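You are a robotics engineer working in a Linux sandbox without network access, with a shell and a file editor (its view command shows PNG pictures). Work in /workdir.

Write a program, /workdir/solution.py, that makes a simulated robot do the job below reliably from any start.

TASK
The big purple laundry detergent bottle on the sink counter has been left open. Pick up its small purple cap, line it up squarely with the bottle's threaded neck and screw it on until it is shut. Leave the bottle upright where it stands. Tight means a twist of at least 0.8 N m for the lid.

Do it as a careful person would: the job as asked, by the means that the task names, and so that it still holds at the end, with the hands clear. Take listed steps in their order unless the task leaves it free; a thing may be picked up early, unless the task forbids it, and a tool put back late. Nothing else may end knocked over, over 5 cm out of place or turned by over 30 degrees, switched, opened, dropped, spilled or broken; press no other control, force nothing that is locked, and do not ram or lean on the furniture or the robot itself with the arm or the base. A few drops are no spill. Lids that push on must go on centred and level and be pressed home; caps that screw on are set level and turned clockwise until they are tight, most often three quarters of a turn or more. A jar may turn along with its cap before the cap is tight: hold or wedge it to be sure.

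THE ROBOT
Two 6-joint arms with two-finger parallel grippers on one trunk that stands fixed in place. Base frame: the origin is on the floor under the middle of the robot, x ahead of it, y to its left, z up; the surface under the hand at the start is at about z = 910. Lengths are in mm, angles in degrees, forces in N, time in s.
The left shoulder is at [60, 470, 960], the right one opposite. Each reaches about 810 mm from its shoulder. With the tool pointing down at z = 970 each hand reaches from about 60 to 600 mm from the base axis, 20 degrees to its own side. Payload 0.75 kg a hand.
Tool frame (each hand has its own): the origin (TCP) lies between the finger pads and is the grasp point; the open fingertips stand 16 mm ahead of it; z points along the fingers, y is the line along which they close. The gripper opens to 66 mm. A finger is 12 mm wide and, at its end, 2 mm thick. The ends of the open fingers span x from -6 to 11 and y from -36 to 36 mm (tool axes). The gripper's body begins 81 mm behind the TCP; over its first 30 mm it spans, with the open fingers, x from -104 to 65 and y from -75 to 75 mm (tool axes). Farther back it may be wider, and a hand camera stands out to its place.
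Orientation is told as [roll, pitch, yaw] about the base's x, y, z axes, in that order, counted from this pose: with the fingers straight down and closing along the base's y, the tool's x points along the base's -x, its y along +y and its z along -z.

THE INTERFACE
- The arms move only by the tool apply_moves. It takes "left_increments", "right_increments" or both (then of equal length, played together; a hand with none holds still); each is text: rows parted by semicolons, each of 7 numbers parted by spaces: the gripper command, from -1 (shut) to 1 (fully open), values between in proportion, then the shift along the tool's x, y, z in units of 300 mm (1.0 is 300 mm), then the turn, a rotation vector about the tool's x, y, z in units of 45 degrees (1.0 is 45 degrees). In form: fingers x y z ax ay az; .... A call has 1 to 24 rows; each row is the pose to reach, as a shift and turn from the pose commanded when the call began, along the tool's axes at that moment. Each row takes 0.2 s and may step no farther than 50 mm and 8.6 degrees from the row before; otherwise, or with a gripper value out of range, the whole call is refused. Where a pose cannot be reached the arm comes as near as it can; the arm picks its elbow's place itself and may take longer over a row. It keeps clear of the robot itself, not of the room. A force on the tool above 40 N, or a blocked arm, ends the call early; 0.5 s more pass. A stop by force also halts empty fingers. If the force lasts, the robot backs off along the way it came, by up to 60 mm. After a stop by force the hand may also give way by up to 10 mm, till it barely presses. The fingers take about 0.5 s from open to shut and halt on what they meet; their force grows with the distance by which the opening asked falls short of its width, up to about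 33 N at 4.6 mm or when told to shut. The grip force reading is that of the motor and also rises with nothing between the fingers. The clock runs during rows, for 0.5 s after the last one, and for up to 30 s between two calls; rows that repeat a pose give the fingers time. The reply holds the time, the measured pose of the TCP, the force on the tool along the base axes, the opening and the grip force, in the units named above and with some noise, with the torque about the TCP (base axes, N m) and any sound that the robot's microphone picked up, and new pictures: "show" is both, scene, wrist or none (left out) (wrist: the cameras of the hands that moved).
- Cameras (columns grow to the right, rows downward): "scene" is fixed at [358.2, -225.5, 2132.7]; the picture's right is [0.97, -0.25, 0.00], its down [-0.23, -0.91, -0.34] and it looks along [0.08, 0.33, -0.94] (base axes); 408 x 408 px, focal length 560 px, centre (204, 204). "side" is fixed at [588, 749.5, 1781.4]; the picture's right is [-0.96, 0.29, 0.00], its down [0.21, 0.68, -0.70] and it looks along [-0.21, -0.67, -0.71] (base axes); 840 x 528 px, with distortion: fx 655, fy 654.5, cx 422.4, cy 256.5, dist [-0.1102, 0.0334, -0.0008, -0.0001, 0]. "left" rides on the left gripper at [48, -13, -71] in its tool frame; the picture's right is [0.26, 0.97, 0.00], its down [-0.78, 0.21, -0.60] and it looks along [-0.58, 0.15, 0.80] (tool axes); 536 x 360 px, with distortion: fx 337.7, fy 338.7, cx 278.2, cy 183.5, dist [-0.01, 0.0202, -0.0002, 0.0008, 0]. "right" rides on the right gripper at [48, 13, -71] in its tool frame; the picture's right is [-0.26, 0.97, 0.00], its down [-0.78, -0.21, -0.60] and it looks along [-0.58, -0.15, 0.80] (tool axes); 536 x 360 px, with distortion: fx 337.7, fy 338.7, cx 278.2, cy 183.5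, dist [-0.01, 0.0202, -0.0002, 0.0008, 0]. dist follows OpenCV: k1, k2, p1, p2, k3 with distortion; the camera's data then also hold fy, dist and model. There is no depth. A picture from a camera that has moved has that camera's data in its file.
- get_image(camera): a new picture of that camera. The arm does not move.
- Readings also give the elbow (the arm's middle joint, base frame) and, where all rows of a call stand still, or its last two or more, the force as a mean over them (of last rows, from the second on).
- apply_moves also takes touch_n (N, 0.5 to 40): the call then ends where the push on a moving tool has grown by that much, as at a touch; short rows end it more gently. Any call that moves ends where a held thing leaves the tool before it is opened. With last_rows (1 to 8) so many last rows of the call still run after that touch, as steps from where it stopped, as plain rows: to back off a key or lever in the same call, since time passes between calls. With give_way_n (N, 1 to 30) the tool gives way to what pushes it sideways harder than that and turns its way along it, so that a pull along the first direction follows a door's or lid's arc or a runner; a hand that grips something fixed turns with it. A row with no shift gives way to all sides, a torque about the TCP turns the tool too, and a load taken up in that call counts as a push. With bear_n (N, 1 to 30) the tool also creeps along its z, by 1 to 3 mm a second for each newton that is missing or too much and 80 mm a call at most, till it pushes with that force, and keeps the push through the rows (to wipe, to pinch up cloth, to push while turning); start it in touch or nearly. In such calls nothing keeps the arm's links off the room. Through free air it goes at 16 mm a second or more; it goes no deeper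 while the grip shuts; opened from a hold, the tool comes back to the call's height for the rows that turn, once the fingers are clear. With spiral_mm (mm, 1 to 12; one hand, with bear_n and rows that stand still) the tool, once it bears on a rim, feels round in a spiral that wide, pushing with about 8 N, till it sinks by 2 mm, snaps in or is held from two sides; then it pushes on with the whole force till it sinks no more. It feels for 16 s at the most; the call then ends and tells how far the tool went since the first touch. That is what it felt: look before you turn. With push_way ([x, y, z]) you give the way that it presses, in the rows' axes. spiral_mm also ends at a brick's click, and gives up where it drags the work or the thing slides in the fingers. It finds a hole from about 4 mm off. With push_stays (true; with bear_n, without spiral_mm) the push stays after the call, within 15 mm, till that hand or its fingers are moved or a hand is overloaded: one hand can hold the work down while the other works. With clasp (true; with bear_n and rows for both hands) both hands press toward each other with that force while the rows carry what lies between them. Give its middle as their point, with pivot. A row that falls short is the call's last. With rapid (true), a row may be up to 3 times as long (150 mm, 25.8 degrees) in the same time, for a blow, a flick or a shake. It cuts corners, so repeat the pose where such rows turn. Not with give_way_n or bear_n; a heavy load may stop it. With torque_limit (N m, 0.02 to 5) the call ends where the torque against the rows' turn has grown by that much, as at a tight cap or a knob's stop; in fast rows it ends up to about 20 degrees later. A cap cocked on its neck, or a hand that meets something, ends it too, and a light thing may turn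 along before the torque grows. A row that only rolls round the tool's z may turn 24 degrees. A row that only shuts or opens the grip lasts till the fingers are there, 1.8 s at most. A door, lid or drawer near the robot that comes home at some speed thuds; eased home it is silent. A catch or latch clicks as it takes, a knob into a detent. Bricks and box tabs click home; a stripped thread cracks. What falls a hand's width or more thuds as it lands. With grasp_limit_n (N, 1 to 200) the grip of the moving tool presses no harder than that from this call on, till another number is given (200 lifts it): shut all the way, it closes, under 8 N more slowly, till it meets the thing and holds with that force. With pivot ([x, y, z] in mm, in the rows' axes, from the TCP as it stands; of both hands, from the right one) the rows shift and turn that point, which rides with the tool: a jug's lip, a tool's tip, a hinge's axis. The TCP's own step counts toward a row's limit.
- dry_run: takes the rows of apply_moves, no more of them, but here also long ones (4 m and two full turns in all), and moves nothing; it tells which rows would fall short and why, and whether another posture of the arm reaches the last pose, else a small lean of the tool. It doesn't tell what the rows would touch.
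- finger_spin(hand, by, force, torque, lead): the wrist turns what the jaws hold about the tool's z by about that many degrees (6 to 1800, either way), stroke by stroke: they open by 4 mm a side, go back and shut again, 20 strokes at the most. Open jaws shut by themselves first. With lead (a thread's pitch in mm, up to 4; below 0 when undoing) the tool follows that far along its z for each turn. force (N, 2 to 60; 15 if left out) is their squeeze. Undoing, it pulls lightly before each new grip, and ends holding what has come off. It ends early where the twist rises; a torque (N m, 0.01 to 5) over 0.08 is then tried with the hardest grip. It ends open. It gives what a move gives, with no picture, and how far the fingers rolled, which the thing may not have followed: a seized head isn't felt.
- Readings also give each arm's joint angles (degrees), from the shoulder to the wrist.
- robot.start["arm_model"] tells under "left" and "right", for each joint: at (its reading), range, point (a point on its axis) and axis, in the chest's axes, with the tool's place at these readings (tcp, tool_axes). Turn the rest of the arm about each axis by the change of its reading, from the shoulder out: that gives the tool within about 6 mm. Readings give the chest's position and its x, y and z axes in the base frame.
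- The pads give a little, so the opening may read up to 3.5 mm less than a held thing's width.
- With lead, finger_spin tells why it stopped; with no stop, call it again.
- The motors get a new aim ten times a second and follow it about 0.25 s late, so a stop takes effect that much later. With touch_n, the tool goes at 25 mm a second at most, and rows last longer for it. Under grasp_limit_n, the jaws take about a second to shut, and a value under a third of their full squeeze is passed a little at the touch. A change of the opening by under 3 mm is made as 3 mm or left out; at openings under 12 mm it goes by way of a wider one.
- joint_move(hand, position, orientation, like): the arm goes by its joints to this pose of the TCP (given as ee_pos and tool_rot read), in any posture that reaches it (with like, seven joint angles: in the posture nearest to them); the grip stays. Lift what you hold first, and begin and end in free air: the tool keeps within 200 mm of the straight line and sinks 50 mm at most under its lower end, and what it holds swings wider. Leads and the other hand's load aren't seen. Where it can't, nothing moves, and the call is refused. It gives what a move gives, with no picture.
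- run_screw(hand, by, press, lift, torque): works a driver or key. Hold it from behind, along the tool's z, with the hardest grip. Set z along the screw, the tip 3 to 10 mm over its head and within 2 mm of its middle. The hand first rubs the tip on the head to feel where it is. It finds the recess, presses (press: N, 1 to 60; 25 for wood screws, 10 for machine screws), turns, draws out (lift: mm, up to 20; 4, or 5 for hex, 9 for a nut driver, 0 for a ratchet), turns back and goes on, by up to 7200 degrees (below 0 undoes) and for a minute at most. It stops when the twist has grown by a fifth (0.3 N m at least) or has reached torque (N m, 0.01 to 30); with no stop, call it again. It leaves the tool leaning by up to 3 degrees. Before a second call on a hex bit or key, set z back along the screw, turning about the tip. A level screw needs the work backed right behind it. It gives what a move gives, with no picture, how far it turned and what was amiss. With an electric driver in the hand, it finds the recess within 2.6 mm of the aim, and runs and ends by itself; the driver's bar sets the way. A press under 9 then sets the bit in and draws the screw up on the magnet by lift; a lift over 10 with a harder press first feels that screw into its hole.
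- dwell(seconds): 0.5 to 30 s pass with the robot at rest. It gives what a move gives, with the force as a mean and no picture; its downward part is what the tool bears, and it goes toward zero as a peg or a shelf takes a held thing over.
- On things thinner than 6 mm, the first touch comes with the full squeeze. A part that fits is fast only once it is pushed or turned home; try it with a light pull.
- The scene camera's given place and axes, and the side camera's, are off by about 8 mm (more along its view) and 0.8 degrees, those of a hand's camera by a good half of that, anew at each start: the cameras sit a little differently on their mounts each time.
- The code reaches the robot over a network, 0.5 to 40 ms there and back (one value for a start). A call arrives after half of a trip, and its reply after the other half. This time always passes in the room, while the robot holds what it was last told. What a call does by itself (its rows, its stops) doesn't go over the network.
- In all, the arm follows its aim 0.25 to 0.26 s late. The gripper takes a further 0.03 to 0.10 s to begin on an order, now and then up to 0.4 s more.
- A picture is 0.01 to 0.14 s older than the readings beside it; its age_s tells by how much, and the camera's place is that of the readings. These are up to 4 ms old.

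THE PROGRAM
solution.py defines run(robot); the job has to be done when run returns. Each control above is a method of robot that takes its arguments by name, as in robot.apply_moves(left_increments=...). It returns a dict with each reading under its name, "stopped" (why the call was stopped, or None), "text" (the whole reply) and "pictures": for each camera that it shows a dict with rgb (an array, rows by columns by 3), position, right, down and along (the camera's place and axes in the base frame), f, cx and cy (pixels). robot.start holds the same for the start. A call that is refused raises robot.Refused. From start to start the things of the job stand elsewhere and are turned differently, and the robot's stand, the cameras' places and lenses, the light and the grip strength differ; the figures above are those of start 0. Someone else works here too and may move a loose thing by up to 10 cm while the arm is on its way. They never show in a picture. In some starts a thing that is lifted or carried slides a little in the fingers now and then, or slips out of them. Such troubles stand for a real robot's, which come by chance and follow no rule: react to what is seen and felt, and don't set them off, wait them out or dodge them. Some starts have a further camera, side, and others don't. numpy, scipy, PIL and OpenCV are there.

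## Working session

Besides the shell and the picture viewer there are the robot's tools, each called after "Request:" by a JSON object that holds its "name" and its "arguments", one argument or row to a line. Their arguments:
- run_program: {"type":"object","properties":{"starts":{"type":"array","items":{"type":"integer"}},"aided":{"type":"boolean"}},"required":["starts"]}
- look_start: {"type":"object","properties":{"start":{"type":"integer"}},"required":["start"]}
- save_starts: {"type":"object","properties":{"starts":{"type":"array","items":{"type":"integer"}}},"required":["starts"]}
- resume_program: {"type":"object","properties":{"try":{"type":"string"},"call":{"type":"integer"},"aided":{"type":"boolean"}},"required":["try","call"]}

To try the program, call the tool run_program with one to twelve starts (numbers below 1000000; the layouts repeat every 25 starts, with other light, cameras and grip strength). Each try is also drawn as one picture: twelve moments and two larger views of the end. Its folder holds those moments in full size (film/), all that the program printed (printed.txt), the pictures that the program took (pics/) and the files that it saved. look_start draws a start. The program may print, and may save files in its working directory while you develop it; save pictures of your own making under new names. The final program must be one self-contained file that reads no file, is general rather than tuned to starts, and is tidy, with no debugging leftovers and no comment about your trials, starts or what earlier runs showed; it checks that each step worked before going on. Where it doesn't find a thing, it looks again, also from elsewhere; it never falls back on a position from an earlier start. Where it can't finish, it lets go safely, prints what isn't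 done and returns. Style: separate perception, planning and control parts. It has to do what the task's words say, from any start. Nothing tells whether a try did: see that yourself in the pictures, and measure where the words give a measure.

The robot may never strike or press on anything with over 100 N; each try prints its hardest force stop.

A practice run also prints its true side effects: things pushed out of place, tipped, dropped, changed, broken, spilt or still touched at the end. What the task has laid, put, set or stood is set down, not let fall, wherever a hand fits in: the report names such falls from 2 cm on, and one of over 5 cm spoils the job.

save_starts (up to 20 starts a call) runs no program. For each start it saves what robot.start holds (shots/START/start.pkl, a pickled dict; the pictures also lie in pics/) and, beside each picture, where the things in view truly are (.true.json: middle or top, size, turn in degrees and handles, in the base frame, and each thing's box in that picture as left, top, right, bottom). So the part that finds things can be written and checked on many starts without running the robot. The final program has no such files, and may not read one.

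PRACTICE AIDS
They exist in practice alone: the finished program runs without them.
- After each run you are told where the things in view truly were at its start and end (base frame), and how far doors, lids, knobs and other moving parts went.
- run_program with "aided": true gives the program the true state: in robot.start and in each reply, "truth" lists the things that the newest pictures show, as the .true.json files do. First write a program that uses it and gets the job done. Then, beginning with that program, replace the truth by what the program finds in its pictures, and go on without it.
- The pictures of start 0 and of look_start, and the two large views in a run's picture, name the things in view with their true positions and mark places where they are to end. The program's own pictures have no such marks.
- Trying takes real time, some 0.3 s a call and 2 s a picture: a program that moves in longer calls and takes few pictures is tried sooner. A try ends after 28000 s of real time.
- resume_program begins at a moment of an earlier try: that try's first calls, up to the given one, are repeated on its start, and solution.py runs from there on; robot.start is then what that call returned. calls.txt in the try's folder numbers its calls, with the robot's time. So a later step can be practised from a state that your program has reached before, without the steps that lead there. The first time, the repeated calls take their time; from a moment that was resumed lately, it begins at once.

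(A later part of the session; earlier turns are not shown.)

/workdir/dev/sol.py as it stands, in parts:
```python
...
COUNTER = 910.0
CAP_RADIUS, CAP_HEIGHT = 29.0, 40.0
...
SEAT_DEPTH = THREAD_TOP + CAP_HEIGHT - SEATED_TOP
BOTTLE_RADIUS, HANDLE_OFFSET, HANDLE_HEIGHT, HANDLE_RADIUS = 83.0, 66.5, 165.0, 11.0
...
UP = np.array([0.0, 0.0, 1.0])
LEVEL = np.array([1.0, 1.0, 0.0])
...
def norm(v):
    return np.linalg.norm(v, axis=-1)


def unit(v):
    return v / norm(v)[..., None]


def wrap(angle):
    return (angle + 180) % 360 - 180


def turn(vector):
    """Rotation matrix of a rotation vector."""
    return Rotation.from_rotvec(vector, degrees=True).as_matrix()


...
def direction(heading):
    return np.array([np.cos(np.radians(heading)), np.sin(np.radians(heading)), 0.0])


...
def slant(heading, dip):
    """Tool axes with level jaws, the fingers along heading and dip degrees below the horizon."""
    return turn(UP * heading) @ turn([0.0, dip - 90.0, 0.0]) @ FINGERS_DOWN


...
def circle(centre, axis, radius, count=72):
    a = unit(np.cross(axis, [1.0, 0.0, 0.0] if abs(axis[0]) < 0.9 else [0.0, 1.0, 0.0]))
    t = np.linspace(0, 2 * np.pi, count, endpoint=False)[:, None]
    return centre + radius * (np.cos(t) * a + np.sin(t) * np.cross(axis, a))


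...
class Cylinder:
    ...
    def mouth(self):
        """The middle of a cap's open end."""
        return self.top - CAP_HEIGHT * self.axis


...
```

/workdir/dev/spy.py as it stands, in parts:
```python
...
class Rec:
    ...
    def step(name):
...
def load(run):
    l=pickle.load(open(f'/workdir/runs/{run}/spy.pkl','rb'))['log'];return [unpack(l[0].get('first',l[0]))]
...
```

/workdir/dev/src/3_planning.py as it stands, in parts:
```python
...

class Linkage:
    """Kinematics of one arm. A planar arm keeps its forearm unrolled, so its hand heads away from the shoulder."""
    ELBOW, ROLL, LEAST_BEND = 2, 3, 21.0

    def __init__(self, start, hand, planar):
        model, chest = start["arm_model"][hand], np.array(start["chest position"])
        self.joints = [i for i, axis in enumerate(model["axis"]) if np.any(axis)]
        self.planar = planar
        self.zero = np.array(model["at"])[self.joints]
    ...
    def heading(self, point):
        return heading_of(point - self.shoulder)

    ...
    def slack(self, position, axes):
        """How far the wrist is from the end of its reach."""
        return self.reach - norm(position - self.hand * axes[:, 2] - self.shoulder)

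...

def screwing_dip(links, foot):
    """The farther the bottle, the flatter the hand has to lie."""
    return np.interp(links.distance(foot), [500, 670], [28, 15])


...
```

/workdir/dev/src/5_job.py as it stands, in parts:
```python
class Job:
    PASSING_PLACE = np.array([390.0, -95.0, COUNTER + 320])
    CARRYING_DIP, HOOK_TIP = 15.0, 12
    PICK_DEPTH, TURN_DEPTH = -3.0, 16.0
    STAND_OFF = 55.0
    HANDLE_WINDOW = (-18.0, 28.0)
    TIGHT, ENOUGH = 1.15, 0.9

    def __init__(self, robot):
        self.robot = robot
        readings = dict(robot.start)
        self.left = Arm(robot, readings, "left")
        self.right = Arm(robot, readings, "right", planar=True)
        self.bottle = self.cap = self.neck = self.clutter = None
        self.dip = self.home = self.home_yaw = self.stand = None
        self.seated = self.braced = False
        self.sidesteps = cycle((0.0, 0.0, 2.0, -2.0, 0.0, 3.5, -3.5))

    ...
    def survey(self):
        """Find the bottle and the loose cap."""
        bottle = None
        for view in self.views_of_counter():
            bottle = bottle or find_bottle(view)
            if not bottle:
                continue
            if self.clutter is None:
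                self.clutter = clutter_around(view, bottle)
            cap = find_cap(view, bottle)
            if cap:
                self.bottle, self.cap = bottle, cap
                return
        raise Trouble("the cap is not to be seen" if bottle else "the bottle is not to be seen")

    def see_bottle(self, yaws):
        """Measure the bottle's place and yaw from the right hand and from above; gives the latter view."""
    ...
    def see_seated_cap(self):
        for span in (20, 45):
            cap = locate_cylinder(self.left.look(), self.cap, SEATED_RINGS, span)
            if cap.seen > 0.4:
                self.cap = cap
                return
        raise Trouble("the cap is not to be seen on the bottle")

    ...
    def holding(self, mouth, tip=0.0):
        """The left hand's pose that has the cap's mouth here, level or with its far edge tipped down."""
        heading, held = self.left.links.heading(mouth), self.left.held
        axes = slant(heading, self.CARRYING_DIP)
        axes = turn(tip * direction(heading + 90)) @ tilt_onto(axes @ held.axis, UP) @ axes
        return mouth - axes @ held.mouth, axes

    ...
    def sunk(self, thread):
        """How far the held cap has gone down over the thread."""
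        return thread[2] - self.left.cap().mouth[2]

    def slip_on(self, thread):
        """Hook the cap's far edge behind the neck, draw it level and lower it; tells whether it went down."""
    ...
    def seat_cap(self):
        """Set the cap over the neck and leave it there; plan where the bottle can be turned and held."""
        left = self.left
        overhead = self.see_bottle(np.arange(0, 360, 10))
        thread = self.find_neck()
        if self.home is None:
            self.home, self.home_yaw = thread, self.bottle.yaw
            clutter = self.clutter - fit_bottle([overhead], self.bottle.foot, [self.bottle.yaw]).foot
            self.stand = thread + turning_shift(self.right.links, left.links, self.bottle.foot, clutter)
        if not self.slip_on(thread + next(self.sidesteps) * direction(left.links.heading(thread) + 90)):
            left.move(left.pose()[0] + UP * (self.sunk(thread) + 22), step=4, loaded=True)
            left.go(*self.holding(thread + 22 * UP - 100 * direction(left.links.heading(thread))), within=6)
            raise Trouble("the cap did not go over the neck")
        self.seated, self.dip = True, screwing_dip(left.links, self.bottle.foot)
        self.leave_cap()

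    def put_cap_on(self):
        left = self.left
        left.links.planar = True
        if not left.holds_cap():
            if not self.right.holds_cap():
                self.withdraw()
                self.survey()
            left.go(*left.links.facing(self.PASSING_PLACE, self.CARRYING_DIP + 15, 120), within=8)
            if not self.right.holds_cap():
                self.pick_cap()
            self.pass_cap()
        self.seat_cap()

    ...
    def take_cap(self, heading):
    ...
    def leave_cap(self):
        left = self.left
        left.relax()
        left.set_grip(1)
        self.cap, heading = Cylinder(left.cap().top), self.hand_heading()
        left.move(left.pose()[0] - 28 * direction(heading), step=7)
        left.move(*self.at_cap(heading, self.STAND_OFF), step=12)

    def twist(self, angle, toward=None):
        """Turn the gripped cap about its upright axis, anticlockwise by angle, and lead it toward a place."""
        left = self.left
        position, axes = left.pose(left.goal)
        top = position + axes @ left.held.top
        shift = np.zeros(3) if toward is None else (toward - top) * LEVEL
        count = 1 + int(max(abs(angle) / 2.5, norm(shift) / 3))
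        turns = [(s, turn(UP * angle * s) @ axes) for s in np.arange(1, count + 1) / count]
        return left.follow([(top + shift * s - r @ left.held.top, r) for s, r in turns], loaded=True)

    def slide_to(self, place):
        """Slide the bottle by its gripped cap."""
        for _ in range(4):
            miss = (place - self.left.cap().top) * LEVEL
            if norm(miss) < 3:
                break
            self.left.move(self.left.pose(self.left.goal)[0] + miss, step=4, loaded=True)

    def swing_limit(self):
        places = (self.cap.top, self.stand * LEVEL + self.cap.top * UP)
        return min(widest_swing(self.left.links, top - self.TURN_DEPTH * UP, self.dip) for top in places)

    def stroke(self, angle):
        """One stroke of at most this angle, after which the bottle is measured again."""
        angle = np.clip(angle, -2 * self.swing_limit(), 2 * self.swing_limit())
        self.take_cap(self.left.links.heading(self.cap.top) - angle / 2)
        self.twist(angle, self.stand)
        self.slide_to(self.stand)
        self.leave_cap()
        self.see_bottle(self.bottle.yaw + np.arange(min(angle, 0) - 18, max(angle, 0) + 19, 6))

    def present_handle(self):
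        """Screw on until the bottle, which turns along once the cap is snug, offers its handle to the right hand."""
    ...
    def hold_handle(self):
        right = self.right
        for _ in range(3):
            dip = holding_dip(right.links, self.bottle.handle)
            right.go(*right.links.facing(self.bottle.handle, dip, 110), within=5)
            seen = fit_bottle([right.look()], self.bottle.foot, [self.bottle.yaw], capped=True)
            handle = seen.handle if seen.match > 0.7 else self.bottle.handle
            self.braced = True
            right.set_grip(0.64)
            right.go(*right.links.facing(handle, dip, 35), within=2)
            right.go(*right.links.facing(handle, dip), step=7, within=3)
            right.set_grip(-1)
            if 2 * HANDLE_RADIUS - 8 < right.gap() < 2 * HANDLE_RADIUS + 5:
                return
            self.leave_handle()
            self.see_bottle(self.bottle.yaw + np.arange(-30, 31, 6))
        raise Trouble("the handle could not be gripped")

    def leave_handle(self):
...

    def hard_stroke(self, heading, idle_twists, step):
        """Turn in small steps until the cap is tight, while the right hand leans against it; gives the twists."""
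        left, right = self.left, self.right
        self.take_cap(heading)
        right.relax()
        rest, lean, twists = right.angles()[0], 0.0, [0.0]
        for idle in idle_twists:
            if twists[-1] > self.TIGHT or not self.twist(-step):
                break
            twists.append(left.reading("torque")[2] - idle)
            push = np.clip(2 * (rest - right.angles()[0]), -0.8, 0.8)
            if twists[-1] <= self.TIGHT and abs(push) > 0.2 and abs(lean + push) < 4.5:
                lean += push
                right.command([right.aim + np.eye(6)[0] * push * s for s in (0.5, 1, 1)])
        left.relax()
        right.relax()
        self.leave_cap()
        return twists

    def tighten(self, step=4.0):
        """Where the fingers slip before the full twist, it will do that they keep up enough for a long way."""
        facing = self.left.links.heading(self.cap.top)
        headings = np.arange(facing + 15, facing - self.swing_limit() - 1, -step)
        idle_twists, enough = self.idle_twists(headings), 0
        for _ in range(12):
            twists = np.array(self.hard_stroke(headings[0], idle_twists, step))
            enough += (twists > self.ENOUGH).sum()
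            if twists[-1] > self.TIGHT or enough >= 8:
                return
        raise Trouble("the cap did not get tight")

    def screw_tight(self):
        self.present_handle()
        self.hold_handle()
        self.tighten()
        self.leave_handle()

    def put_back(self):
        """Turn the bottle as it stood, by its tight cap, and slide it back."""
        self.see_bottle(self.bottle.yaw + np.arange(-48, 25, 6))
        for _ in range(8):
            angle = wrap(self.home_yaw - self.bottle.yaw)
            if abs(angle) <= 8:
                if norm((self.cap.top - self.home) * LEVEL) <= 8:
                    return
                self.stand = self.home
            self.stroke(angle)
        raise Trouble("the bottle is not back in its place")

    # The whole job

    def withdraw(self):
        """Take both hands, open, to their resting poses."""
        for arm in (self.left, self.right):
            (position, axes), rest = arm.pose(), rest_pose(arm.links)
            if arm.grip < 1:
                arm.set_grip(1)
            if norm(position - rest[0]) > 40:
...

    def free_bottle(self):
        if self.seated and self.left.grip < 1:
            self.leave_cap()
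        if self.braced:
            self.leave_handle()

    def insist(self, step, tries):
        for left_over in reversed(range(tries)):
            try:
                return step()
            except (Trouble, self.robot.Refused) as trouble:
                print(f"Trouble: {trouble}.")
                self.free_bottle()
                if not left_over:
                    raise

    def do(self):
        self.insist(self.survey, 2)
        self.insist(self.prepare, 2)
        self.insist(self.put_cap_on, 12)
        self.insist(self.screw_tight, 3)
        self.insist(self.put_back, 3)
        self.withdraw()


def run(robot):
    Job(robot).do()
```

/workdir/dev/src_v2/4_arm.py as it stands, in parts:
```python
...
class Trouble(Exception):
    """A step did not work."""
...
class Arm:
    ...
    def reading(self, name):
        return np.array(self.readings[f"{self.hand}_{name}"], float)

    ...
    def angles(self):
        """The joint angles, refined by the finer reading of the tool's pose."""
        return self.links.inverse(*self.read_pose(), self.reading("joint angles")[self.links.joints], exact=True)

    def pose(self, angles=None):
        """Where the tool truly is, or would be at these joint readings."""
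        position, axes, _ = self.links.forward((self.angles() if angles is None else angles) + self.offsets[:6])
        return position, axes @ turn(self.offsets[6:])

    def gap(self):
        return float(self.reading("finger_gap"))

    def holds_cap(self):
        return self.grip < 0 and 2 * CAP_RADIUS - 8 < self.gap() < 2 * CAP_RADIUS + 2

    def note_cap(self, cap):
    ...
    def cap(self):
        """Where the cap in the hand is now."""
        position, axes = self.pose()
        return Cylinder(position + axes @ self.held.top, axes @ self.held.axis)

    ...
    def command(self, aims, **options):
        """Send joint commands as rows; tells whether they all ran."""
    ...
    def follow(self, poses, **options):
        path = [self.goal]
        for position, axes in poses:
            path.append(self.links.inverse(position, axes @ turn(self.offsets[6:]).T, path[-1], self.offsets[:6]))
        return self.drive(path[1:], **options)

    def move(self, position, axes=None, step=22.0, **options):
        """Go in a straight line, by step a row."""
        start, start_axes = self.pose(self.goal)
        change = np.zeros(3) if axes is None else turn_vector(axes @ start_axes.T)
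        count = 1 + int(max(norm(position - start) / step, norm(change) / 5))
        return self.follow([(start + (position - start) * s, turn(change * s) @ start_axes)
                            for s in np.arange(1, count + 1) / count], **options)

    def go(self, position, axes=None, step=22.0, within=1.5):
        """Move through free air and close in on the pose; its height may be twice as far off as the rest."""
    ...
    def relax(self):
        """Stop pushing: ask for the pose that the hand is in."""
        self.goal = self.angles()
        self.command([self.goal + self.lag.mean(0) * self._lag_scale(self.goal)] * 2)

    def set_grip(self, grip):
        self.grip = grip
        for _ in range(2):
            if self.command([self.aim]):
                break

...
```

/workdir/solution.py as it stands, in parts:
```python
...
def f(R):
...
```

```bash
cd /workdir; python3 - <<'E'
import sys;sys.path.insert(0,'dev');from ed import *
J='5_job.py'
sub(J,'TIGHT, ENOUGH = 1.15, 0.9','TIGHT, ENOUGH = 1.3, 0.95')
sub(J,'''        self.bottle = self.cap = self.neck = self.clutter = None
        self.dip = self.home = self.home_yaw = self.stand = None
        self.seated = self.braced = False
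''','''        self.bottle = self.cap = self.cap_place = self.clutter = None
        self.dip = self.home = self.home_yaw = self.stand = None
        self.seated = self.braced = self.tight = self.restored = False
''')
sub(J,'''                self.bottle, self.cap = bottle, cap
''','''                self.bottle, self.cap, self.cap_place = bottle, cap, cap.mouth
''')
cut(J,'''        if not self.slip_on(thread + next''','    def put_cap_on','''        self.dip, heading = screwing_dip(left.links, self.bottle.foot), left.links.heading(thread)
        if self.slip_on(thread + next(self.sidesteps) * direction(heading + 90)):
            self.leave_cap()
            self.see_seated_cap()
            self.seated = thread[2] - self.cap.mouth[2] > SEAT_DEPTH - 6
            if self.seated:
                return
            self.take_cap(heading)
        left.move(left.pose()[0] + UP * (self.sunk(thread) + 22), step=4, loaded=True)
        left.go(*self.holding(thread + 22 * UP - 100 * direction(heading)), within=6)
        raise Trouble("the cap did not go over the neck")

''')
cut(J,'    def twist(self','    def swing_limit','''    def twist(self, angle, shift=np.zeros(3)):
        """Turn the gripped cap about its upright axis, anticlockwise by angle, and shift it meanwhile."""
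        left = self.left
        position, axes = left.pose(left.goal)
        top = position + axes @ left.held.top
        count = 1 + int(max(abs(angle) / 2.5, norm(shift) / 3))
        turns = [(s, turn(UP * angle * s) @ axes) for s in np.arange(1, count + 1) / count]
        return left.follow([(top + shift * s - r @ left.held.top, r) for s, r in turns], loaded=True)

    def way_to_stand(self, longest):
        way = (self.stand - self.left.cap().top) * LEVEL
        return way * min(1, longest / max(norm(way), 1e-9))

    def slide_to_stand(self, sense):
        """Slide the bottle by its gripped cap; twisted to and fro, it slides rather than tips."""
        for _ in range(6):
            way = self.way_to_stand(12)
            if norm(way) < 3:
                break
            self.twist(-10 * sense, way / 2)
            self.twist(10 * sense, way / 2)

''')
sub(J,'''        self.twist(angle, self.stand)
        self.slide_to(self.stand)
''','''        self.twist(angle, self.way_to_stand(0.6 * abs(angle)))
        self.slide_to_stand(1 if angle > 0 else -1)
''')
cut(J,'    def hard_stroke','    # The whole job','''    def hard_stroke(self, heading, idle_twists, step):
        """Turn in small steps until the cap is tight, while the right hand leans against it; gives the twists."""
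        left, right = self.left, self.right
        self.take_cap(heading)
        right.relax()
        rest, lean, twists = right.angles()[0], 0.0, [0.0]
        for idle in idle_twists:
            if not self.twist(-step):
                break
            twists.append(left.reading("torque")[2] - idle)
            self.tight = np.mean(twists[-2:]) > self.TIGHT
            if self.tight:
                break
            push = np.clip(2 * (rest - right.angles()[0]), -0.8, 0.8)
            if abs(push) > 0.2 and abs(lean + push) < 5:
                ran = right.command([right.aim + np.eye(6)[0] * push * s for s in (0.5, 1, 1)])
                lean = lean + push if ran else 0.0
        left.relax()
        right.relax()
        self.leave_cap()
        return twists

    def tighten(self, step=4.0):
        """Where the fingers slip before the full twist, it will do that they keep up enough for a long way."""
        facing = self.left.links.heading(self.cap.top)
        headings = np.arange(facing + 15, facing - self.swing_limit() - 1, -step)
        idle_twists, enough = self.idle_twists(headings), 0
        for _ in range(12):
            enough += sum(twist > self.ENOUGH for twist in self.hard_stroke(headings[0], idle_twists, step))
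            self.tight = self.tight or enough >= 12
            if self.tight:
                return
            if not self.right.grips(HANDLE_RADIUS):
                raise Trouble("the handle has left the right hand")
        raise Trouble("the cap did not get tight")

    def screw_tight(self):
        if not self.tight:
            self.present_handle()
            self.hold_handle()
            self.tighten()
            self.leave_handle()

    def put_back(self):
        """Turn the bottle as it stood, by its cap, and slide it back. A cap that is not tight goes clockwise only."""
        self.see_bottle(self.bottle.yaw + np.arange(-48, 25, 6))
        for _ in range(10):
            angle = wrap(self.home_yaw - self.bottle.yaw)
            if abs(angle) <= 8:
                self.stand = self.home
                self.see_seated_cap()
                self.restored = norm((self.cap.top - self.home) * LEVEL) <= 10
                if self.restored:
                    return
            self.stroke(angle if self.tight or angle <= 8 else angle - 360)
        raise Trouble("the bottle is not back in its place")

''')
sub(J,'if 2 * HANDLE_RADIUS - 8 < right.gap() < 2 * HANDLE_RADIUS + 5:','if right.grips(HANDLE_RADIUS):')
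sub('4_arm.py','''    def holds_cap(self):
        return self.grip < 0 and 2 * CAP_RADIUS - 8 < self.gap() < 2 * CAP_RADIUS + 2
''','''    def grips(self, radius):
        return self.grip < 0 and 2 * radius - 8 < self.gap() < 2 * radius + 5

    def holds_cap(self):
        return self.grips(CAP_RADIUS)
''')
cut(J,'    def free_bottle',None,'''    def free_bottle(self):
        if self.seated and self.left.grip < 1:
            self.leave_cap()
        if self.braced:
            self.leave_handle()

    def set_cap_down(self, arm):
        """Lower the loose cap onto a bare spot of the counter and let go of it there."""
        spot = bare_spot(arm.links, self.bottle.foot, self.clutter, self.cap_place)
        level_dip = np.degrees(np.arctan2(-arm.held.axis[2], -arm.held.axis[0]))
        axes = slant(arm.links.heading(spot), max(level_dip, SETTING_DIP))
        edge = circle(arm.held.mouth, arm.held.axis, CAP_RADIUS) @ axes.T
        position, out = spot - edge.mean(0) * LEVEL - edge[:, 2].min() * UP, unit(axes[:, 2] * LEVEL)
        arm.go(position + 320 * UP - 120 * out, axes, within=15)
        arm.go(position + 30 * UP, axes, within=4)
        arm.move(position - 6 * UP, step=4, loaded=True)
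        arm.set_grip(1)
        arm.move(position - 50 * axes[:, 2], step=8)

    def insist(self, step, tries):
        """Try a step until it works, letting go of the bottle after each trouble; tells whether it did."""
        for attempt in range(tries):
            try:
                if attempt:
                    self.free_bottle()
                step()
                return True
            except (Trouble, self.robot.Refused) as trouble:
                print(f"Trouble: {trouble}.")
        return False

    def let_go(self):
        self.free_bottle()
        for arm in (self.left, self.right):
            if arm.holds_cap():
                self.set_cap_down(arm)
        self.withdraw()

    def do(self):
        """Do the job; gives what is left undone."""
        if self.insist(self.survey, 2) and self.insist(self.prepare, 2) and self.insist(self.put_cap_on, 12):
            self.insist(self.screw_tight, 3)
            self.insist(self.free_bottle, 2)
            self.insist(self.put_back, 3)
        clear = self.insist(self.let_go, 3)
        checks = {"the cap is not on the bottle": self.seated, "the cap is not tight": self.tight,
                  "the bottle is not as it stood": self.restored or not self.seated,
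                  "the hands are not clear": clear}
        return [fault for fault, good in checks.items() if not good]


def run(robot):
    undone = Job(robot).do()
    print(f"Not done: {'; '.join(undone)}." if undone else "The cap is screwed on tight.")
''')
sub('3_planning.py','def screwing_dip','''def bare_spot(links, foot, clutter, near):
    """A place on the counter, close to near, on which the hand can come down past the bottle and the clutter."""
    def cost(spot):
        position, axes = links.facing(spot + 30 * UP, SETTING_DIP)
        lacking = (170 - abs((foot - spot) @ axes[:, 1]), -links.slack(position, axes),
                   70 - norm((clutter - spot) * LEVEL).min(initial=70))
        return norm(spot - near) + 10 * np.clip(lacking, 0, None).sum()

    grid = np.stack(np.meshgrid(*[np.arange(-180.0, 181, 15)] * 2, [0.0]), -1).reshape(-1, 3)
    return min(near * LEVEL + COUNTER * UP + grid, key=cost)


def screwing_dip''')
sub('3_planning.py','class Linkage:','''SETTING_DIP = 45.0


class Linkage:''')
E
bash dev/build.sh; head -8 dev/src/3_planning.py
```

```text
# ---------------------------------------------------------------------------------------------- planning

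SETTING_DIP = 45.0


class Linkage:
    """Kinematics of one arm. A planar arm keeps its forearm unrolled, so its hand heads away from the shoulder."""
    ELBOW, ROLL, LEAST_BEND = 2, 3, 21.0
```

Request:
{"name": "run_program", "arguments": {
  "starts": [25,26,28,30,31,32,33,37,39,40,41,44],
  "aided": true
}}

```text
start 25: the program ran to its end; ended at 381 s after 244 calls; force stops 0; side effects: none; picture: runs/031_start25/film.png
truly, at the start (base frame, mm): laundry detergent middle [541.0, 192.0, 1051.0], turned -33.0 degrees; dish cloth middle [530.0, -640.0, 911.0], its own corners [[709.0, -767.0, 911.0], [660.0, -471.0, 911.0], [359.0, -515.0, 911.0], [411.0, -814.0, 911.0]], 100% lying open; dinner plate middle [510.0, -250.0, 920.0], turned 90.0 degrees
truly, at the end (base frame, mm): laundry detergent middle [538.0, 191.0, 1051.0], turned -33.0 degrees; lid middle [538.0, 191.0, 1177.0], turned -133.0 degrees; dinner plate middle [510.0, -250.0, 920.0], turned 90.0 degrees; dish cloth middle [530.0, -640.0, 911.0], its own corners [[709.0, -767.0, 911.0], [660.0, -471.0, 911.0], [359.0, -515.0, 911.0], [411.0, -814.0, 911.0]], 100% lying open; tap spout middle [789.0, 545.0, 1182.0], turned to 0.0 degrees (shut 0.0, open 60.0)
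truly, parts that move: tap spout turns from 0 (shut) to 60 (open) degrees: 0 at the start, 0 to 0 on the way, 0 at the end; dishwasher program dial turns from 0 (shut) to 240 (open) degrees: 0 at the start, 0 to 0 on the way, 0 at the end

start 26: the program ran to its end; ended at 416 s after 257 calls; force stops 0; side effects: none; picture: runs/031_start26/film.png
truly, at the start (base frame, mm): laundry detergent middle [572.0, 76.0, 1051.0], turned 172.0 degrees; dinner plate middle [460.0, -300.0, 920.0], turned 90.0 degrees; dish cloth middle [480.0, -690.0, 911.0], its own corners [[659.0, -817.0, 911.0], [610.0, -521.0, 911.0], [309.0, -565.0, 911.0], [361.0, -864.0, 911.0]], 100% lying open
truly, at the end (base frame, mm): laundry detergent middle [571.0, 79.0, 1051.0], turned 175.0 degrees; dinner plate middle [460.0, -300.0, 920.0], turned 90.0 degrees; lid middle [571.0, 79.0, 1177.0], turned -141.0 degrees; cereal bowl middle [720.0, -400.0, 941.0], turned 90.0 degrees; dish cloth middle [480.0, -690.0, 911.0], its own corners [[659.0, -817.0, 911.0], [610.0, -521.0, 911.0], [309.0, -565.0, 911.0], [361.0, -864.0, 911.0]], 100% lying open
truly, parts that move: tap spout turns from 0 (shut) to 60 (open) degrees: 0 at the start, 0 to 0 on the way, 0 at the end; dishwasher program dial turns from 0 (shut) to 240 (open) degrees: 0 at the start, 0 to 0 on the way, 0 at the end; candles drawer slides from 0 (shut) to 95 (open) mm: -0 at the start, -0 to -0 on the way, -0 at the end; tap lever turns from 0 (shut) to 40 (open) degrees: 0 at the start, 0 to 0 on the way, 0 at the end

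start 28: the program ran to its end; ended at 430 s after 275 calls; force stops 0; side effects: none; picture: runs/031_start28/film.png
truly, at the start (base frame, mm): laundry detergent middle [614.0, 172.0, 1051.0], turned 2.0 degrees; dish cloth middle [480.0, -640.0, 911.0], its own corners [[659.0, -767.0, 911.0], [610.0, -471.0, 911.0], [309.0, -515.0, 911.0], [361.0, -814.0, 911.0]], 100% lying open; dinner plate middle [460.0, -250.0, 920.0], turned 90.0 degrees; kitchen roll middle [600.0, -760.0, 1026.0], turned 90.0 degrees
truly, at the end (base frame, mm): laundry detergent middle [614.0, 172.0, 1051.0], turned 2.0 degrees; lid middle [614.0, 172.0, 1177.0], turned -133.0 degrees; dinner plate middle [460.0, -250.0, 920.0], turned 90.0 degrees; dish cloth middle [480.0, -640.0, 911.0], its own corners [[659.0, -767.0, 911.0], [610.0, -471.0, 911.0], [309.0, -515.0, 911.0], [361.0, -814.0, 911.0]], 100% lying open; cereal bowl middle [720.0, -350.0, 941.0], turned 90.0 degrees
truly, parts that move: tap spout turns from 0 (shut) to 60 (open) degrees: 0 at the start, 0 to 0 on the way, 0 at the end; candles drawer slides from 0 (shut) to 95 (open) mm: 0 at the start, 0 to 0 on the way, 0 at the end; bouillon drawer slides from 0 (shut) to 95 (open) mm: 0 at the start, 0 to 0 on the way, 0 at the end; ginger drawer slides from 0 (shut) to 95 (open) mm: 0 at the start, 0 to 0 on the way, 0 at the end; tap lever turns from 0 (shut) to 40 (open) degrees: 0 at the start, 0 to 0 on the way, 0 at the end

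start 30: the program ran to its end; ended at 450 s after 285 calls; force stops 0; side effects: none; picture: runs/031_start30/film.png
truly, at the start (base frame, mm): laundry detergent middle [502.0, 111.0, 1052.0], turned 37.0 degrees; dinner plate middle [460.0, -350.0, 920.0], turned 90.0 degrees; dish cloth middle [480.0, -740.0, 911.0], its own corners [[659.0, -867.0, 911.0], [610.0, -571.0, 911.0], [309.0, -615.0, 911.0], [361.0, -914.0, 911.0]], 100% lying open; tap spout middle [739.0, 445.0, 1182.0], turned to 0.0 degrees (shut 0.0, open 60.0); lid middle [520.0, -150.0, 930.0], turned 90.0 degrees
truly, at the end (base frame, mm): laundry detergent middle [499.0, 107.0, 1051.0], turned 39.0 degrees; lid middle [499.0, 107.0, 1177.0], turned -149.0 degrees; dinner plate middle [460.0, -350.0, 920.0], turned 90.0 degrees; tap spout middle [739.0, 445.0, 1182.0], turned to 0.0 degrees (shut 0.0, open 60.0); sponge middle [400.0, -80.0, 926.0]; cereal bowl middle [720.0, -450.0, 941.0], turned 90.0 degrees
truly, parts that move: tap spout turns from 0 (shut) to 60 (open) degrees: 0 at the start, 0 to 0 on the way, 0 at the end

start 31: the program ran to its end; ended at 452 s after 281 calls; force stops 0; side effects: none; picture: runs/031_start31/film.png
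truly, at the start (base frame, mm): laundry detergent middle [637.0, 147.0, 1051.0], turned 117.0 degrees; dinner plate middle [460.0, -300.0, 920.0], turned 90.0 degrees; dish cloth middle [480.0, -690.0, 911.0], its own corners [[659.0, -817.0, 911.0], [610.0, -521.0, 911.0], [309.0, -565.0, 911.0], [361.0, -864.0, 911.0]], 100% lying open; tap spout middle [739.0, 495.0, 1182.0], turned to 0.0 degrees (shut 0.0, open 60.0)
truly, at the end (base frame, mm): laundry detergent middle [635.0, 144.0, 1051.0], turned 116.0 degrees; dinner plate middle [460.0, -300.0, 920.0], turned 90.0 degrees; lid middle [635.0, 144.0, 1177.0], turned -135.0 degrees; tap spout middle [739.0, 495.0, 1182.0], turned to 0.0 degrees (shut 0.0, open 60.0); cereal bowl middle [720.0, -400.0, 941.0], turned 90.0 degrees; dish cloth middle [480.0, -690.0, 911.0], its own corners [[659.0, -817.0, 911.0], [610.0, -521.0, 911.0], [309.0, -565.0, 911.0], [361.0, -864.0, 911.0]], 100% lying open
truly, parts that move: tap spout turns from 0 (shut) to 60 (open) degrees: 0 at the start, 0 to 0 on the way, 0 at the end; dishwasher program dial turns from 0 (shut) to 240 (open) degrees: 0 at the start, 0 to 0 on the way, 0 at the end; candles drawer slides from 0 (shut) to 95 (open) mm: 0 at the start, 0 to 0 on the way, 0 at the end; tap lever turns from 0 (shut) to 40 (open) degrees: 0 at the start, 0 to 0 on the way, 0 at the end; bouillon drawer slides from 0 (shut) to 95 (open) mm: 0 at the start, 0 to 0 on the way, 0 at the end; ginger drawer slides from 0 (shut) to 95 (open) mm: 0 at the start, 0 to 0 on the way, 0 at the end

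start 32: the program ran to its end; ended at 477 s after 298 calls; force stops 0; side effects: none; picture: runs/031_start32/film.png
truly, at the start (base frame, mm): laundry detergent middle [624.0, 170.0, 1051.0], turned 139.0 degrees; dish cloth middle [530.0, -590.0, 911.0], its own corners [[709.0, -717.0, 911.0], [660.0, -421.0, 911.0], [359.0, -465.0, 911.0], [411.0, -764.0, 911.0]], 100% lying open; dishwasher start button middle [339.0, -340.0, 771.0], slid to -0.0 (shut 0.0, open 2.0); dinner plate middle [510.0, -200.0, 920.0], turned 90.0 degrees; kitchen roll middle [650.0, -710.0, 1026.0], turned 90.0 degrees
truly, at the end (base frame, mm): laundry detergent middle [624.0, 172.0, 1051.0], turned 143.0 degrees; lid middle [624.0, 172.0, 1177.0], turned -135.0 degrees; dinner plate middle [510.0, -200.0, 920.0], turned 90.0 degrees; dish cloth middle [530.0, -590.0, 911.0], its own corners [[709.0, -717.0, 911.0], [660.0, -421.0, 911.0], [359.0, -465.0, 911.0], [411.0, -764.0, 911.0]], 100% lying open; tap spout middle [789.0, 595.0, 1182.0], turned to 0.0 degrees (shut 0.0, open 60.0); kitchen roll middle [650.0, -710.0, 1026.0], turned 90.0 degrees
truly, parts that move: dishwasher start button slides from 0 (shut) to 2 (open) mm: -0 at the start, -0 to -0 on the way, -0 at the end; tap spout turns from 0 (shut) to 60 (open) degrees: 0 at the start, 0 to 0 on the way, 0 at the end; dishwasher program dial turns from 0 (shut) to 240 (open) degrees: 0 at the start, 0 to 0 on the way, 0 at the end; dishwasher power button slides from 0 (shut) to 2 (open) mm: -0 at the start, -0 to -0 on the way, -0 at the end; candles drawer slides from 0 (shut) to 95 (open) mm: -0 at the start, -0 to -0 on the way, -0 at the end

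start 33: the program ran to its end; ended at 416 s after 258 calls; force stops 0; side effects: none; picture: runs/031_start33/film.png
truly, at the start (base frame, mm): laundry detergent middle [530.0, 129.0, 1051.0], turned 172.0 degrees; dinner plate middle [460.0, -300.0, 920.0], turned 90.0 degrees; dish cloth middle [480.0, -690.0, 911.0], its own corners [[659.0, -817.0, 911.0], [610.0, -521.0, 911.0], [309.0, -565.0, 911.0], [361.0, -864.0, 911.0]], 100% lying open; tap spout middle [739.0, 495.0, 1182.0], turned to 0.0 degrees (shut 0.0, open 60.0)
truly, at the end (base frame, mm): laundry detergent middle [525.0, 125.0, 1051.0], turned 170.0 degrees; lid middle [525.0, 125.0, 1177.0], turned -143.0 degrees; dinner plate middle [460.0, -300.0, 920.0], turned 90.0 degrees; tap spout middle [739.0, 495.0, 1182.0], turned to 0.0 degrees (shut 0.0, open 60.0); cereal bowl middle [720.0, -400.0, 941.0], turned 90.0 degrees; dish cloth middle [480.0, -690.0, 911.0], its own corners [[659.0, -817.0, 911.0], [610.0, -521.0, 911.0], [309.0, -565.0, 911.0], [361.0, -864.0, 911.0]], 100% lying open
truly, parts that move: tap spout turns from 0 (shut) to 60 (open) degrees: 0 at the start, 0 to 0 on the way, 0 at the end; dishwasher program dial turns from 0 (shut) to 240 (open) degrees: 0 at the start, 0 to 0 on the way, 0 at the end; dishwasher power button slides from 0 (shut) to 2 (open) mm: -0 at the start, -0 to -0 on the way, -0 at the end; candles drawer slides from 0 (shut) to 95 (open) mm: -0 at the start, -0 to -0 on the way, -0 at the end; tap lever turns from 0 (shut) to 40 (open) degrees: 0 at the start, 0 to 0 on the way, 0 at the end

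start 37: the program ran to its end; ended at 444 s after 277 calls; force stops 0; side effects: none; picture: runs/031_start37/film.png
truly, at the start (base frame, mm): laundry detergent middle [528.0, 143.0, 1051.0], turned 109.0 degrees; dish cloth middle [480.0, -590.0, 911.0], its own corners [[659.0, -717.0, 911.0], [610.0, -421.0, 911.0], [309.0, -465.0, 911.0], [361.0, -764.0, 911.0]], 100% lying open; dinner plate middle [460.0, -200.0, 920.0], turned 90.0 degrees; kitchen roll middle [600.0, -710.0, 1026.0], turned 90.0 degrees
truly, at the end (base frame, mm): laundry detergent middle [527.0, 144.0, 1051.0], turned 108.0 degrees; lid middle [527.0, 144.0, 1177.0], turned -146.0 degrees; dinner plate middle [460.0, -200.0, 920.0], turned 90.0 degrees; tap spout middle [739.0, 595.0, 1182.0], turned to 0.0 degrees (shut 0.0, open 60.0); cereal bowl middle [720.0, -300.0, 941.0], turned 90.0 degrees
truly, parts that move: tap spout turns from 0 (shut) to 60 (open) degrees: 0 at the start, 0 to 0 on the way, 0 at the end; dishwasher program dial turns from 0 (shut) to 240 (open) degrees: 0 at the start, 0 to 0 on the way, 0 at the end

start 39: the program ran to its end; ended at 449 s after 285 calls; force stops 0; side effects: none; picture: runs/031_start39/film.png
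truly, at the start (base frame, mm): laundry detergent middle [601.0, 119.0, 1051.0], turned 56.0 degrees; dish cloth middle [480.0, -640.0, 911.0], its own corners [[659.0, -767.0, 911.0], [610.0, -471.0, 911.0], [309.0, -515.0, 911.0], [361.0, -814.0, 911.0]], 100% lying open; dinner plate middle [460.0, -250.0, 920.0], turned 90.0 degrees; kitchen roll middle [600.0, -760.0, 1026.0], turned 90.0 degrees; tap spout middle [739.0, 545.0, 1182.0], turned to 0.0 degrees (shut 0.0, open 60.0)
truly, at the end (base frame, mm): laundry detergent middle [601.0, 120.0, 1051.0], turned 53.0 degrees; lid middle [601.0, 120.0, 1177.0], turned -143.0 degrees; dinner plate middle [460.0, -250.0, 920.0], turned 90.0 degrees; tap spout middle [739.0, 545.0, 1182.0], turned to 0.0 degrees (shut 0.0, open 60.0); dish cloth middle [480.0, -640.0, 911.0], its own corners [[659.0, -767.0, 911.0], [610.0, -471.0, 911.0], [309.0, -515.0, 911.0], [361.0, -814.0, 911.0]], 100% lying open; cereal bowl middle [720.0, -350.0, 941.0], turned 90.0 degrees
truly, parts that move: tap spout turns from 0 (shut) to 60 (open) degrees: 0 at the start, 0 to 0 on the way, 0 at the end; candles drawer slides from 0 (shut) to 95 (open) mm: -0 at the start, -0 to -0 on the way, -0 at the end; ginger drawer slides from 0 (shut) to 95 (open) mm: 0 at the start, 0 to 0 on the way, 0 at the end; tap lever turns from 0 (shut) to 40 (open) degrees: 0 at the start, 0 to 0 on the way, 0 at the end

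start 40: the program ran to its end; ended at 436 s after 271 calls; force stops 0; side effects: none; picture: runs/031_start40/film.png
truly, at the start (base frame, mm): laundry detergent middle [546.0, 68.0, 1051.0], turned -158.0 degrees; dinner plate middle [460.0, -350.0, 920.0], turned 90.0 degrees; dish cloth middle [480.0, -740.0, 911.0], its own corners [[659.0, -867.0, 911.0], [610.0, -571.0, 911.0], [309.0, -615.0, 911.0], [361.0, -914.0, 911.0]], 100% lying open; lid middle [520.0, -150.0, 930.0], turned 90.0 degrees
truly, at the end (base frame, mm): laundry detergent middle [545.0, 70.0, 1051.0], turned -160.0 degrees; dinner plate middle [460.0, -350.0, 920.0], turned 90.0 degrees; lid middle [545.0, 70.0, 1177.0], turned -140.0 degrees; cereal bowl middle [720.0, -450.0, 941.0], turned 90.0 degrees; sponge middle [400.0, -80.0, 926.0]
truly, parts that move: tap spout turns from 0 (shut) to 60 (open) degrees: 0 at the start, 0 to 0 on the way, 0 at the end; candles drawer slides from 0 (shut) to 95 (open) mm: 0 at the start, 0 to 0 on the way, 0 at the end; tap lever turns from 0 (shut) to 40 (open) degrees: 0 at the start, 0 to 0 on the way, 0 at the end

start 41: the program ran to its end; ended at 497 s after 314 calls; force stops 0; side effects: none; picture: runs/031_start41/film.png
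truly, at the start (base frame, mm): laundry detergent middle [564.0, 210.0, 1051.0], turned -156.0 degrees; dish cloth middle [480.0, -640.0, 911.0], its own corners [[659.0, -767.0, 911.0], [610.0, -471.0, 911.0], [309.0, -515.0, 911.0], [361.0, -814.0, 911.0]], 100% lying open; dinner plate middle [460.0, -250.0, 920.0], turned 90.0 degrees; kitchen roll middle [600.0, -760.0, 1026.0], turned 90.0 degrees
truly, at the end (base frame, mm): laundry detergent middle [564.0, 212.0, 1051.0], turned -157.0 degrees; lid middle [564.0, 212.0, 1177.0], turned -138.0 degrees; dinner plate middle [460.0, -250.0, 920.0], turned 90.0 degrees; dish cloth middle [480.0, -640.0, 911.0], its own corners [[659.0, -767.0, 911.0], [610.0, -471.0, 911.0], [309.0, -515.0, 911.0], [361.0, -814.0, 911.0]], 100% lying open; cereal bowl middle [720.0, -350.0, 941.0], turned 90.0 degrees
truly, parts that move: tap spout turns from 0 (shut) to 60 (open) degrees: 0 at the start, 0 to 0 on the way, 0 at the end; candles drawer slides from 0 (shut) to 95 (open) mm: -0 at the start, -0 to -0 on the way, -0 at the end; bouillon drawer slides from 0 (shut) to 95 (open) mm: 0 at the start, 0 to 0 on the way, 0 at the end; ginger drawer slides from 0 (shut) to 95 (open) mm: 0 at the start, 0 to 0 on the way, 0 at the end; tap lever turns from 0 (shut) to 40 (open) degrees: 0 at the start, 0 to 0 on the way, 0 at the end

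start 44: the program ran to its end; ended at 428 s after 271 calls; force stops 0; side effects: none; picture: runs/031_start44/film.png
truly, at the start (base frame, mm): laundry detergent middle [587.0, 225.0, 1052.0], turned -13.0 degrees; dish cloth middle [480.0, -640.0, 911.0], its own corners [[659.0, -767.0, 911.0], [610.0, -471.0, 911.0], [309.0, -515.0, 911.0], [361.0, -814.0, 911.0]], 100% lying open; dinner plate middle [460.0, -250.0, 920.0], turned 90.0 degrees; kitchen roll middle [600.0, -760.0, 1026.0], turned 90.0 degrees; tap spout middle [739.0, 545.0, 1182.0], turned to 0.0 degrees (shut 0.0, open 60.0)
truly, at the end (base frame, mm): laundry detergent middle [587.0, 224.0, 1051.0], turned -13.0 degrees; lid middle [587.0, 224.0, 1177.0], turned -134.0 degrees; dinner plate middle [460.0, -250.0, 920.0], turned 90.0 degrees; tap spout middle [739.0, 545.0, 1182.0], turned to 0.0 degrees (shut 0.0, open 60.0); dish cloth middle [480.0, -640.0, 911.0], its own corners [[659.0, -767.0, 911.0], [610.0, -471.0, 911.0], [309.0, -515.0, 911.0], [361.0, -814.0, 911.0]], 100% lying open; cereal bowl middle [720.0, -350.0, 941.0], turned 90.0 degrees
truly, parts that move: tap spout turns from 0 (shut) to 60 (open) degrees: 0 at the start, 0 to 0 on the way, 0 at the end; dishwasher program dial turns from 0 (shut) to 240 (open) degrees: 0 at the start, 0 to 0 on the way, 0 at the end; candles drawer slides from 0 (shut) to 95 (open) mm: -0 at the start, -0 to -0 on the way, -0 at the end; tap lever turns from 0 (shut) to 40 (open) degrees: 0 at the start, 0 to 0 on the way, 0 at the end; bouillon drawer slides from 0 (shut) to 95 (open) mm: 0 at the start, 0 to 0 on the way, 0 at the end
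```

```bash
cd /workdir; cp -r dev/src dev/src_v3; python3 dev/tight.py 031; for d in runs/031_*; do echo "${d##*_}: $(grep -E '^=> sunk|Trouble|Not done|STOP|TXT' $d/out.txt | sed 's/  */ /g' | cut -c1-70 | tr '\n' ';') $(grep -E '^=> .*hard' $d/out.txt | tail -1 | cut -d' ' -f4-)"; done; grep -h "^T .* lid .*, 93[0-9]\]" runs/031_*/out.txt | sed -E 's/.*lid (\[[^]]*\]).*/\1/' | sort | uniq -c | tr '\n' ' '
```

```text
start25 rel snug [89, 32, 17, 17, 0] drift after 0 top-thread 6 3..6 shift [-6.0, -12.0] end off [-3, -1] 0 maxtilt 0.0 strokes 8 gap ['22.8']
start26 rel snug [18, 18, 18, 18, 0] drift after 0 top-thread 6 3..6 shift [0.0, 0.0] end off [-1, 3] 3 maxtilt 0.0 strokes 9 gap ['23.1']
start28 rel snug [34, 18, 17, 17, 0] drift after 0 top-thread 6 3..7 shift [-12.0, -21.0] end off [0, 0] 0 maxtilt 0.0 strokes 9 gap ['21.4']
start30 rel snug [40, 20, 20, 20, -1] drift after 1 top-thread 5 2..5 shift [-12.0, -30.0] end off [-3, -4] 2 maxtilt 1.0 strokes 10 gap ['23.8']
start31 rel snug [19, 19, 19, 18, 1] drift after -1 top-thread 6 3..6 shift [-9.0, -15.0] end off [-2, -3] -1 maxtilt 0.0 strokes 10 gap ['22.0']
start32 rel snug [20, 20, 20, 20, 0] drift after 0 top-thread 6 2..6 shift [-12.0, -24.0] end off [0, 2] 4 maxtilt 0.0 strokes 11 gap ['21.0']
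start33 rel snug [20, 19, 18, 19, 0] drift after 0 top-thread 6 2..6 shift [-3.0, -6.0] end off [-5, -4] -2 maxtilt 0.0 strokes 9 gap ['22.4']
start37 rel snug [19, 18, 19, 18, 0] drift after 0 top-thread 6 2..6 shift [6.0, 9.0] end off [-1, 1] -1 maxtilt 0.0 strokes 10 gap ['22.9']
start39 rel snug [18, 18, 18, 18, 0] drift after 0 top-thread 6 3..6 shift [0.0, 0.0] end off [0, 1] -3 maxtilt 1.0 strokes 10 gap ['21.0']
start40 rel snug [18, 18, 17, 18, 0] drift after 0 top-thread 6 4..6 shift [0.0, 0.0] end off [-1, 2] -2 maxtilt 0.0 strokes 10 gap ['23.9']
start41 rel snug [20, 20, 19, 19, 0] drift after 0 top-thread 6 3..6 shift [-18.0, -36.0] end off [0, 2] -1 maxtilt 0.0 strokes 11 gap ['21.4']
start44 rel snug [50, 18, 18, 18, 0] drift after 0 top-thread 6 2..6 shift [-15.0, -42.0] end off [0, -1] 0 maxtilt 1.0 strokes 9 gap ['22.9']
start25: => sunk 34.0 held [-28.4 0.1 0.7] [-56.2 -0.2 -11.1]; [0.0, 0.32, 0.44, 0.62, 0.81, 1.1, 1.3, 1.38]
start26: => sunk 33.4 held [-29.3 -0. -0.2] [-56.1 -0.7 -11.5]; [0.0, 0.44, 0.51, 0.64, 0.9, 1.13, 1.34, 1.41]
start28: => sunk 33.9 held [-26.7 0.8 -1.3] [-56.1 1.7 -11.8]; [0.0, 0.41, 0.1, 0.75, 0.86, 1.01, 1.05, 1.35, 1.67]
start30: => sunk 34.9 held [-24.4 0.4 0.1] [-56. 0.4 -11.9]; [0.0, 0.57, 0.64, 0.71, 0.89, 1.17, 1.36, 1.2, 1.11, 1.49]
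start31: => sunk 33.5 held [-26.4 0.2 -0.2] [-55.9 0.6 -12.4]; [0.0, 0.42, 0.6, 0.76, 0.98, 1.17, 1.18, 1.33, 1.44]
start32: => sunk 34.0 held [-25.7 0.8 -2.2] [-55.5 0.9 -14. ]; [0.0, 0.5, 0.51, 0.89, 0.84, 1.18, 1.31, 1.47]
start33: => sunk 33.8 held [-29. -0.1 -0.4] [-56.2 -0. -11.1]; [0.0, 0.38, 0.55, 0.78, 0.89, 1.01, 1.23, 1.46]
start37: => sunk 33.5 held [-26.5 0.2 -0.2] [-56.2 -0.1 -11. ]; [0.0, 0.14, 0.6, 0.71, 0.87, 1.17, 1.37, 1.42]
start39: => sunk 31.7 held [-14. 0.5 3.6] [-54.5 0.2 -17.6]; [0.0, 0.5, 0.64, -0.14, 0.83, 1.12, 1.2, 1.46]
start40: => sunk 34.7 held [-27.6 -0. -1.8] [-56.1 -0.2 -11.6]; [0.0, 0.58, 0.71, 0.72, 0.83, 1.14, 1.26, 1.32, 1.41]
start41: => sunk 31.8 held [-23.5 1. -0.4] [-55.4 1.3 -14.6]; [0.0, 0.51, 0.72, 0.89, 1.0, 1.13, 1.06, 1.24, 1.46]
start44: => sunk 34.6 held [-23.3 0.9 0.8] [-56. 1.8 -12.2]; [0.0, 0.35, 0.44, 0.66, 0.86, 1.13, 1.27, 1.47]
      3 [520, -100, 930]       2 [520, -150, 930]       4 [520, -50, 930]       1 [520, 0, 930]       1 [570, -50, 930]       1 [570, 0, 930] 
```

```bash
cd /workdir; cat > dev/moved.py <<'E'
import sys,glob,pickle,numpy as np
for dn in sorted(sum([glob.glob(f'/workdir/runs/{r}_start*') for r in sys.argv[1:]],[])):
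    try: d=pickle.load(open(dn+'/spy.pkl','rb'))
    except Exception: continue
    first={};msg={};pick=min([n for n,k in d['states'] if k=='pass_cap'] or [999]);seat=min([n for n,k in d['states'] if k=='present_handle'] or [999])
    for i,r in enumerate(d['log']):
        for t in r.get('truth') or []:
            n=t['name'];c=np.array(t.get('centre',t.get('middle',[0,0,0])),float)
            if n=='lid' and i>pick-4 or 'deterg' in n and i>seat: continue
            first.setdefault(n,c)
            if np.linalg.norm(c-first[n])>4: msg.setdefault(n,(i,(c-first[n]).round().tolist()))
    held=[np.dot(f['top']-f['origin'],f['axes'][1]) for f in d['fits'] if f['kind']=='cap' and f['cam']=='left' and f['n']>pick+12]
    if msg: print(dn.split('/')[-1],msg)
E
python3 dev/moved.py 025 026 027 028 031; python3 - <<'E'
import pickle
d=pickle.load(open('/workdir/runs/031_start25/spy.pkl','rb'))
print([t for t in d['log'][-10:][0].get('truth',[])][:1]); print([r['truth'] for r in d['log'] if r.get('truth')][-1][:3])
E
```

```text
025_start0 {'laundry detergent': (128, [-4.0, 2.0, 1.0])}
025_start2 {'laundry detergent': (98, [3.0, 3.0, 1.0])}
025_start5 {'laundry detergent': (144, [-3.0, 3.0, 1.0])}
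025_start7 {'laundry detergent': (159, [-6.0, 3.0, 1.0])}
026_start10 {'laundry detergent': (113, [4.0, 0.0, 1.0])}
026_start15 {'laundry detergent': (116, [4.0, 3.0, 0.0])}
026_start4 {'laundry detergent': (115, [1.0, 4.0, 1.0])}
027_start10 {'laundry detergent': (70, [-4.0, 2.0, 1.0])}
027_start20 {'laundry detergent': (76, [-4.0, 0.0, 1.0])}
031_start39 {'laundry detergent': (75, [-4.0, 0.0, 1.0])}
[{'name': 'laundry detergent', 'centre': [538.0, 191.0, 1051.0], 'size': [165.0, 92.0, 283.0], 'yaw': -33.0, 'tilt': 0, 'foot_top_z': [910.0, 1193.0], 'handles': [[595.0, 155.0, 1073.0]]}]
[{'name': 'laundry detergent', 'centre': [538.0, 191.0, 1051.0], 'size': [165.0, 92.0, 283.0], 'yaw': -33.0, 'tilt': 0, 'foot_top_z': [910.0, 1193.0], 'handles': [[595.0, 155.0, 1073.0]]}, {'name': 'lid', 'centre': [538.0, 191.0, 1177.0], 'size': [58.0, 58.0, 40.0], 'yaw': -133.0, 'tilt': 0, 'foot_top_z': [1157.0, 1197.0]}, {'name': 'dinner plate', 'centre': [510.0, -250.0, 920.0], 'size': [240.0, 240.0, 20.0], 'yaw': 90.0, 'tilt': 0, 'foot_top_z': [910.0, 930.0]}]
```

Request:
{"name": "save_starts", "arguments": {
  "starts": [100,101,102,103,104,105,106,107,108,109,110,111,112,113,114,115,116,117,118,119]
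}}

```text
shots/100: start.pkl, pics/000_scene.true.json, pics/000_right.true.json, pics/000_left.true.json, pics/000_side.true.json
shots/101: start.pkl, pics/000_scene.true.json, pics/000_right.true.json, pics/000_left.true.json, pics/000_side.true.json
shots/102: start.pkl, pics/000_scene.true.json, pics/000_right.true.json, pics/000_left.true.json, pics/000_side.true.json
shots/103: start.pkl, pics/000_scene.true.json, pics/000_right.true.json, pics/000_left.true.json, pics/000_side.true.json
shots/104: start.pkl, pics/000_scene.true.json, pics/000_right.true.json, pics/000_left.true.json, pics/000_side.true.json
shots/105: start.pkl, pics/000_scene.true.json, pics/000_right.true.json, pics/000_left.true.json, pics/000_side.true.json
shots/106: start.pkl, pics/000_scene.true.json, pics/000_right.true.json, pics/000_left.true.json, pics/000_side.true.json
shots/107: start.pkl, pics/000_scene.true.json, pics/000_right.true.json, pics/000_left.true.json, pics/000_side.true.json
shots/108: start.pkl, pics/000_scene.true.json, pics/000_right.true.json, pics/000_left.true.json, pics/000_side.true.json
shots/109: start.pkl, pics/000_scene.true.json, pics/000_right.true.json, pics/000_left.true.json, pics/000_side.true.json
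shots/110: start.pkl, pics/000_scene.true.json, pics/000_right.true.json, pics/000_left.true.json, pics/000_side.true.json
shots/111: start.pkl, pics/000_scene.true.json, pics/000_right.true.json, pics/000_left.true.json, pics/000_side.true.json
shots/112: start.pkl, pics/000_scene.true.json, pics/000_right.true.json, pics/000_left.true.json, pics/000_side.true.json
shots/113: start.pkl, pics/000_scene.true.json, pics/000_right.true.json, pics/000_left.true.json, pics/000_side.true.json
shots/114: start.pkl, pics/000_scene.true.json, pics/000_right.true.json, pics/000_left.true.json, pics/000_side.true.json
shots/115: start.pkl, pics/000_scene.true.json, pics/000_right.true.json, pics/000_left.true.json, pics/000_side.true.json
shots/116: start.pkl, pics/000_scene.true.json, pics/000_right.true.json, pics/000_left.true.json, pics/000_side.true.json
shots/117: start.pkl, pics/000_scene.true.json, pics/000_right.true.json, pics/000_left.true.json, pics/000_side.true.json
shots/118: start.pkl, pics/000_scene.true.json, pics/000_right.true.json, pics/000_left.true.json, pics/000_side.true.json
shots/119: start.pkl, pics/000_scene.true.json, pics/000_right.true.json, pics/000_left.true.json, pics/000_side.true.json
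```

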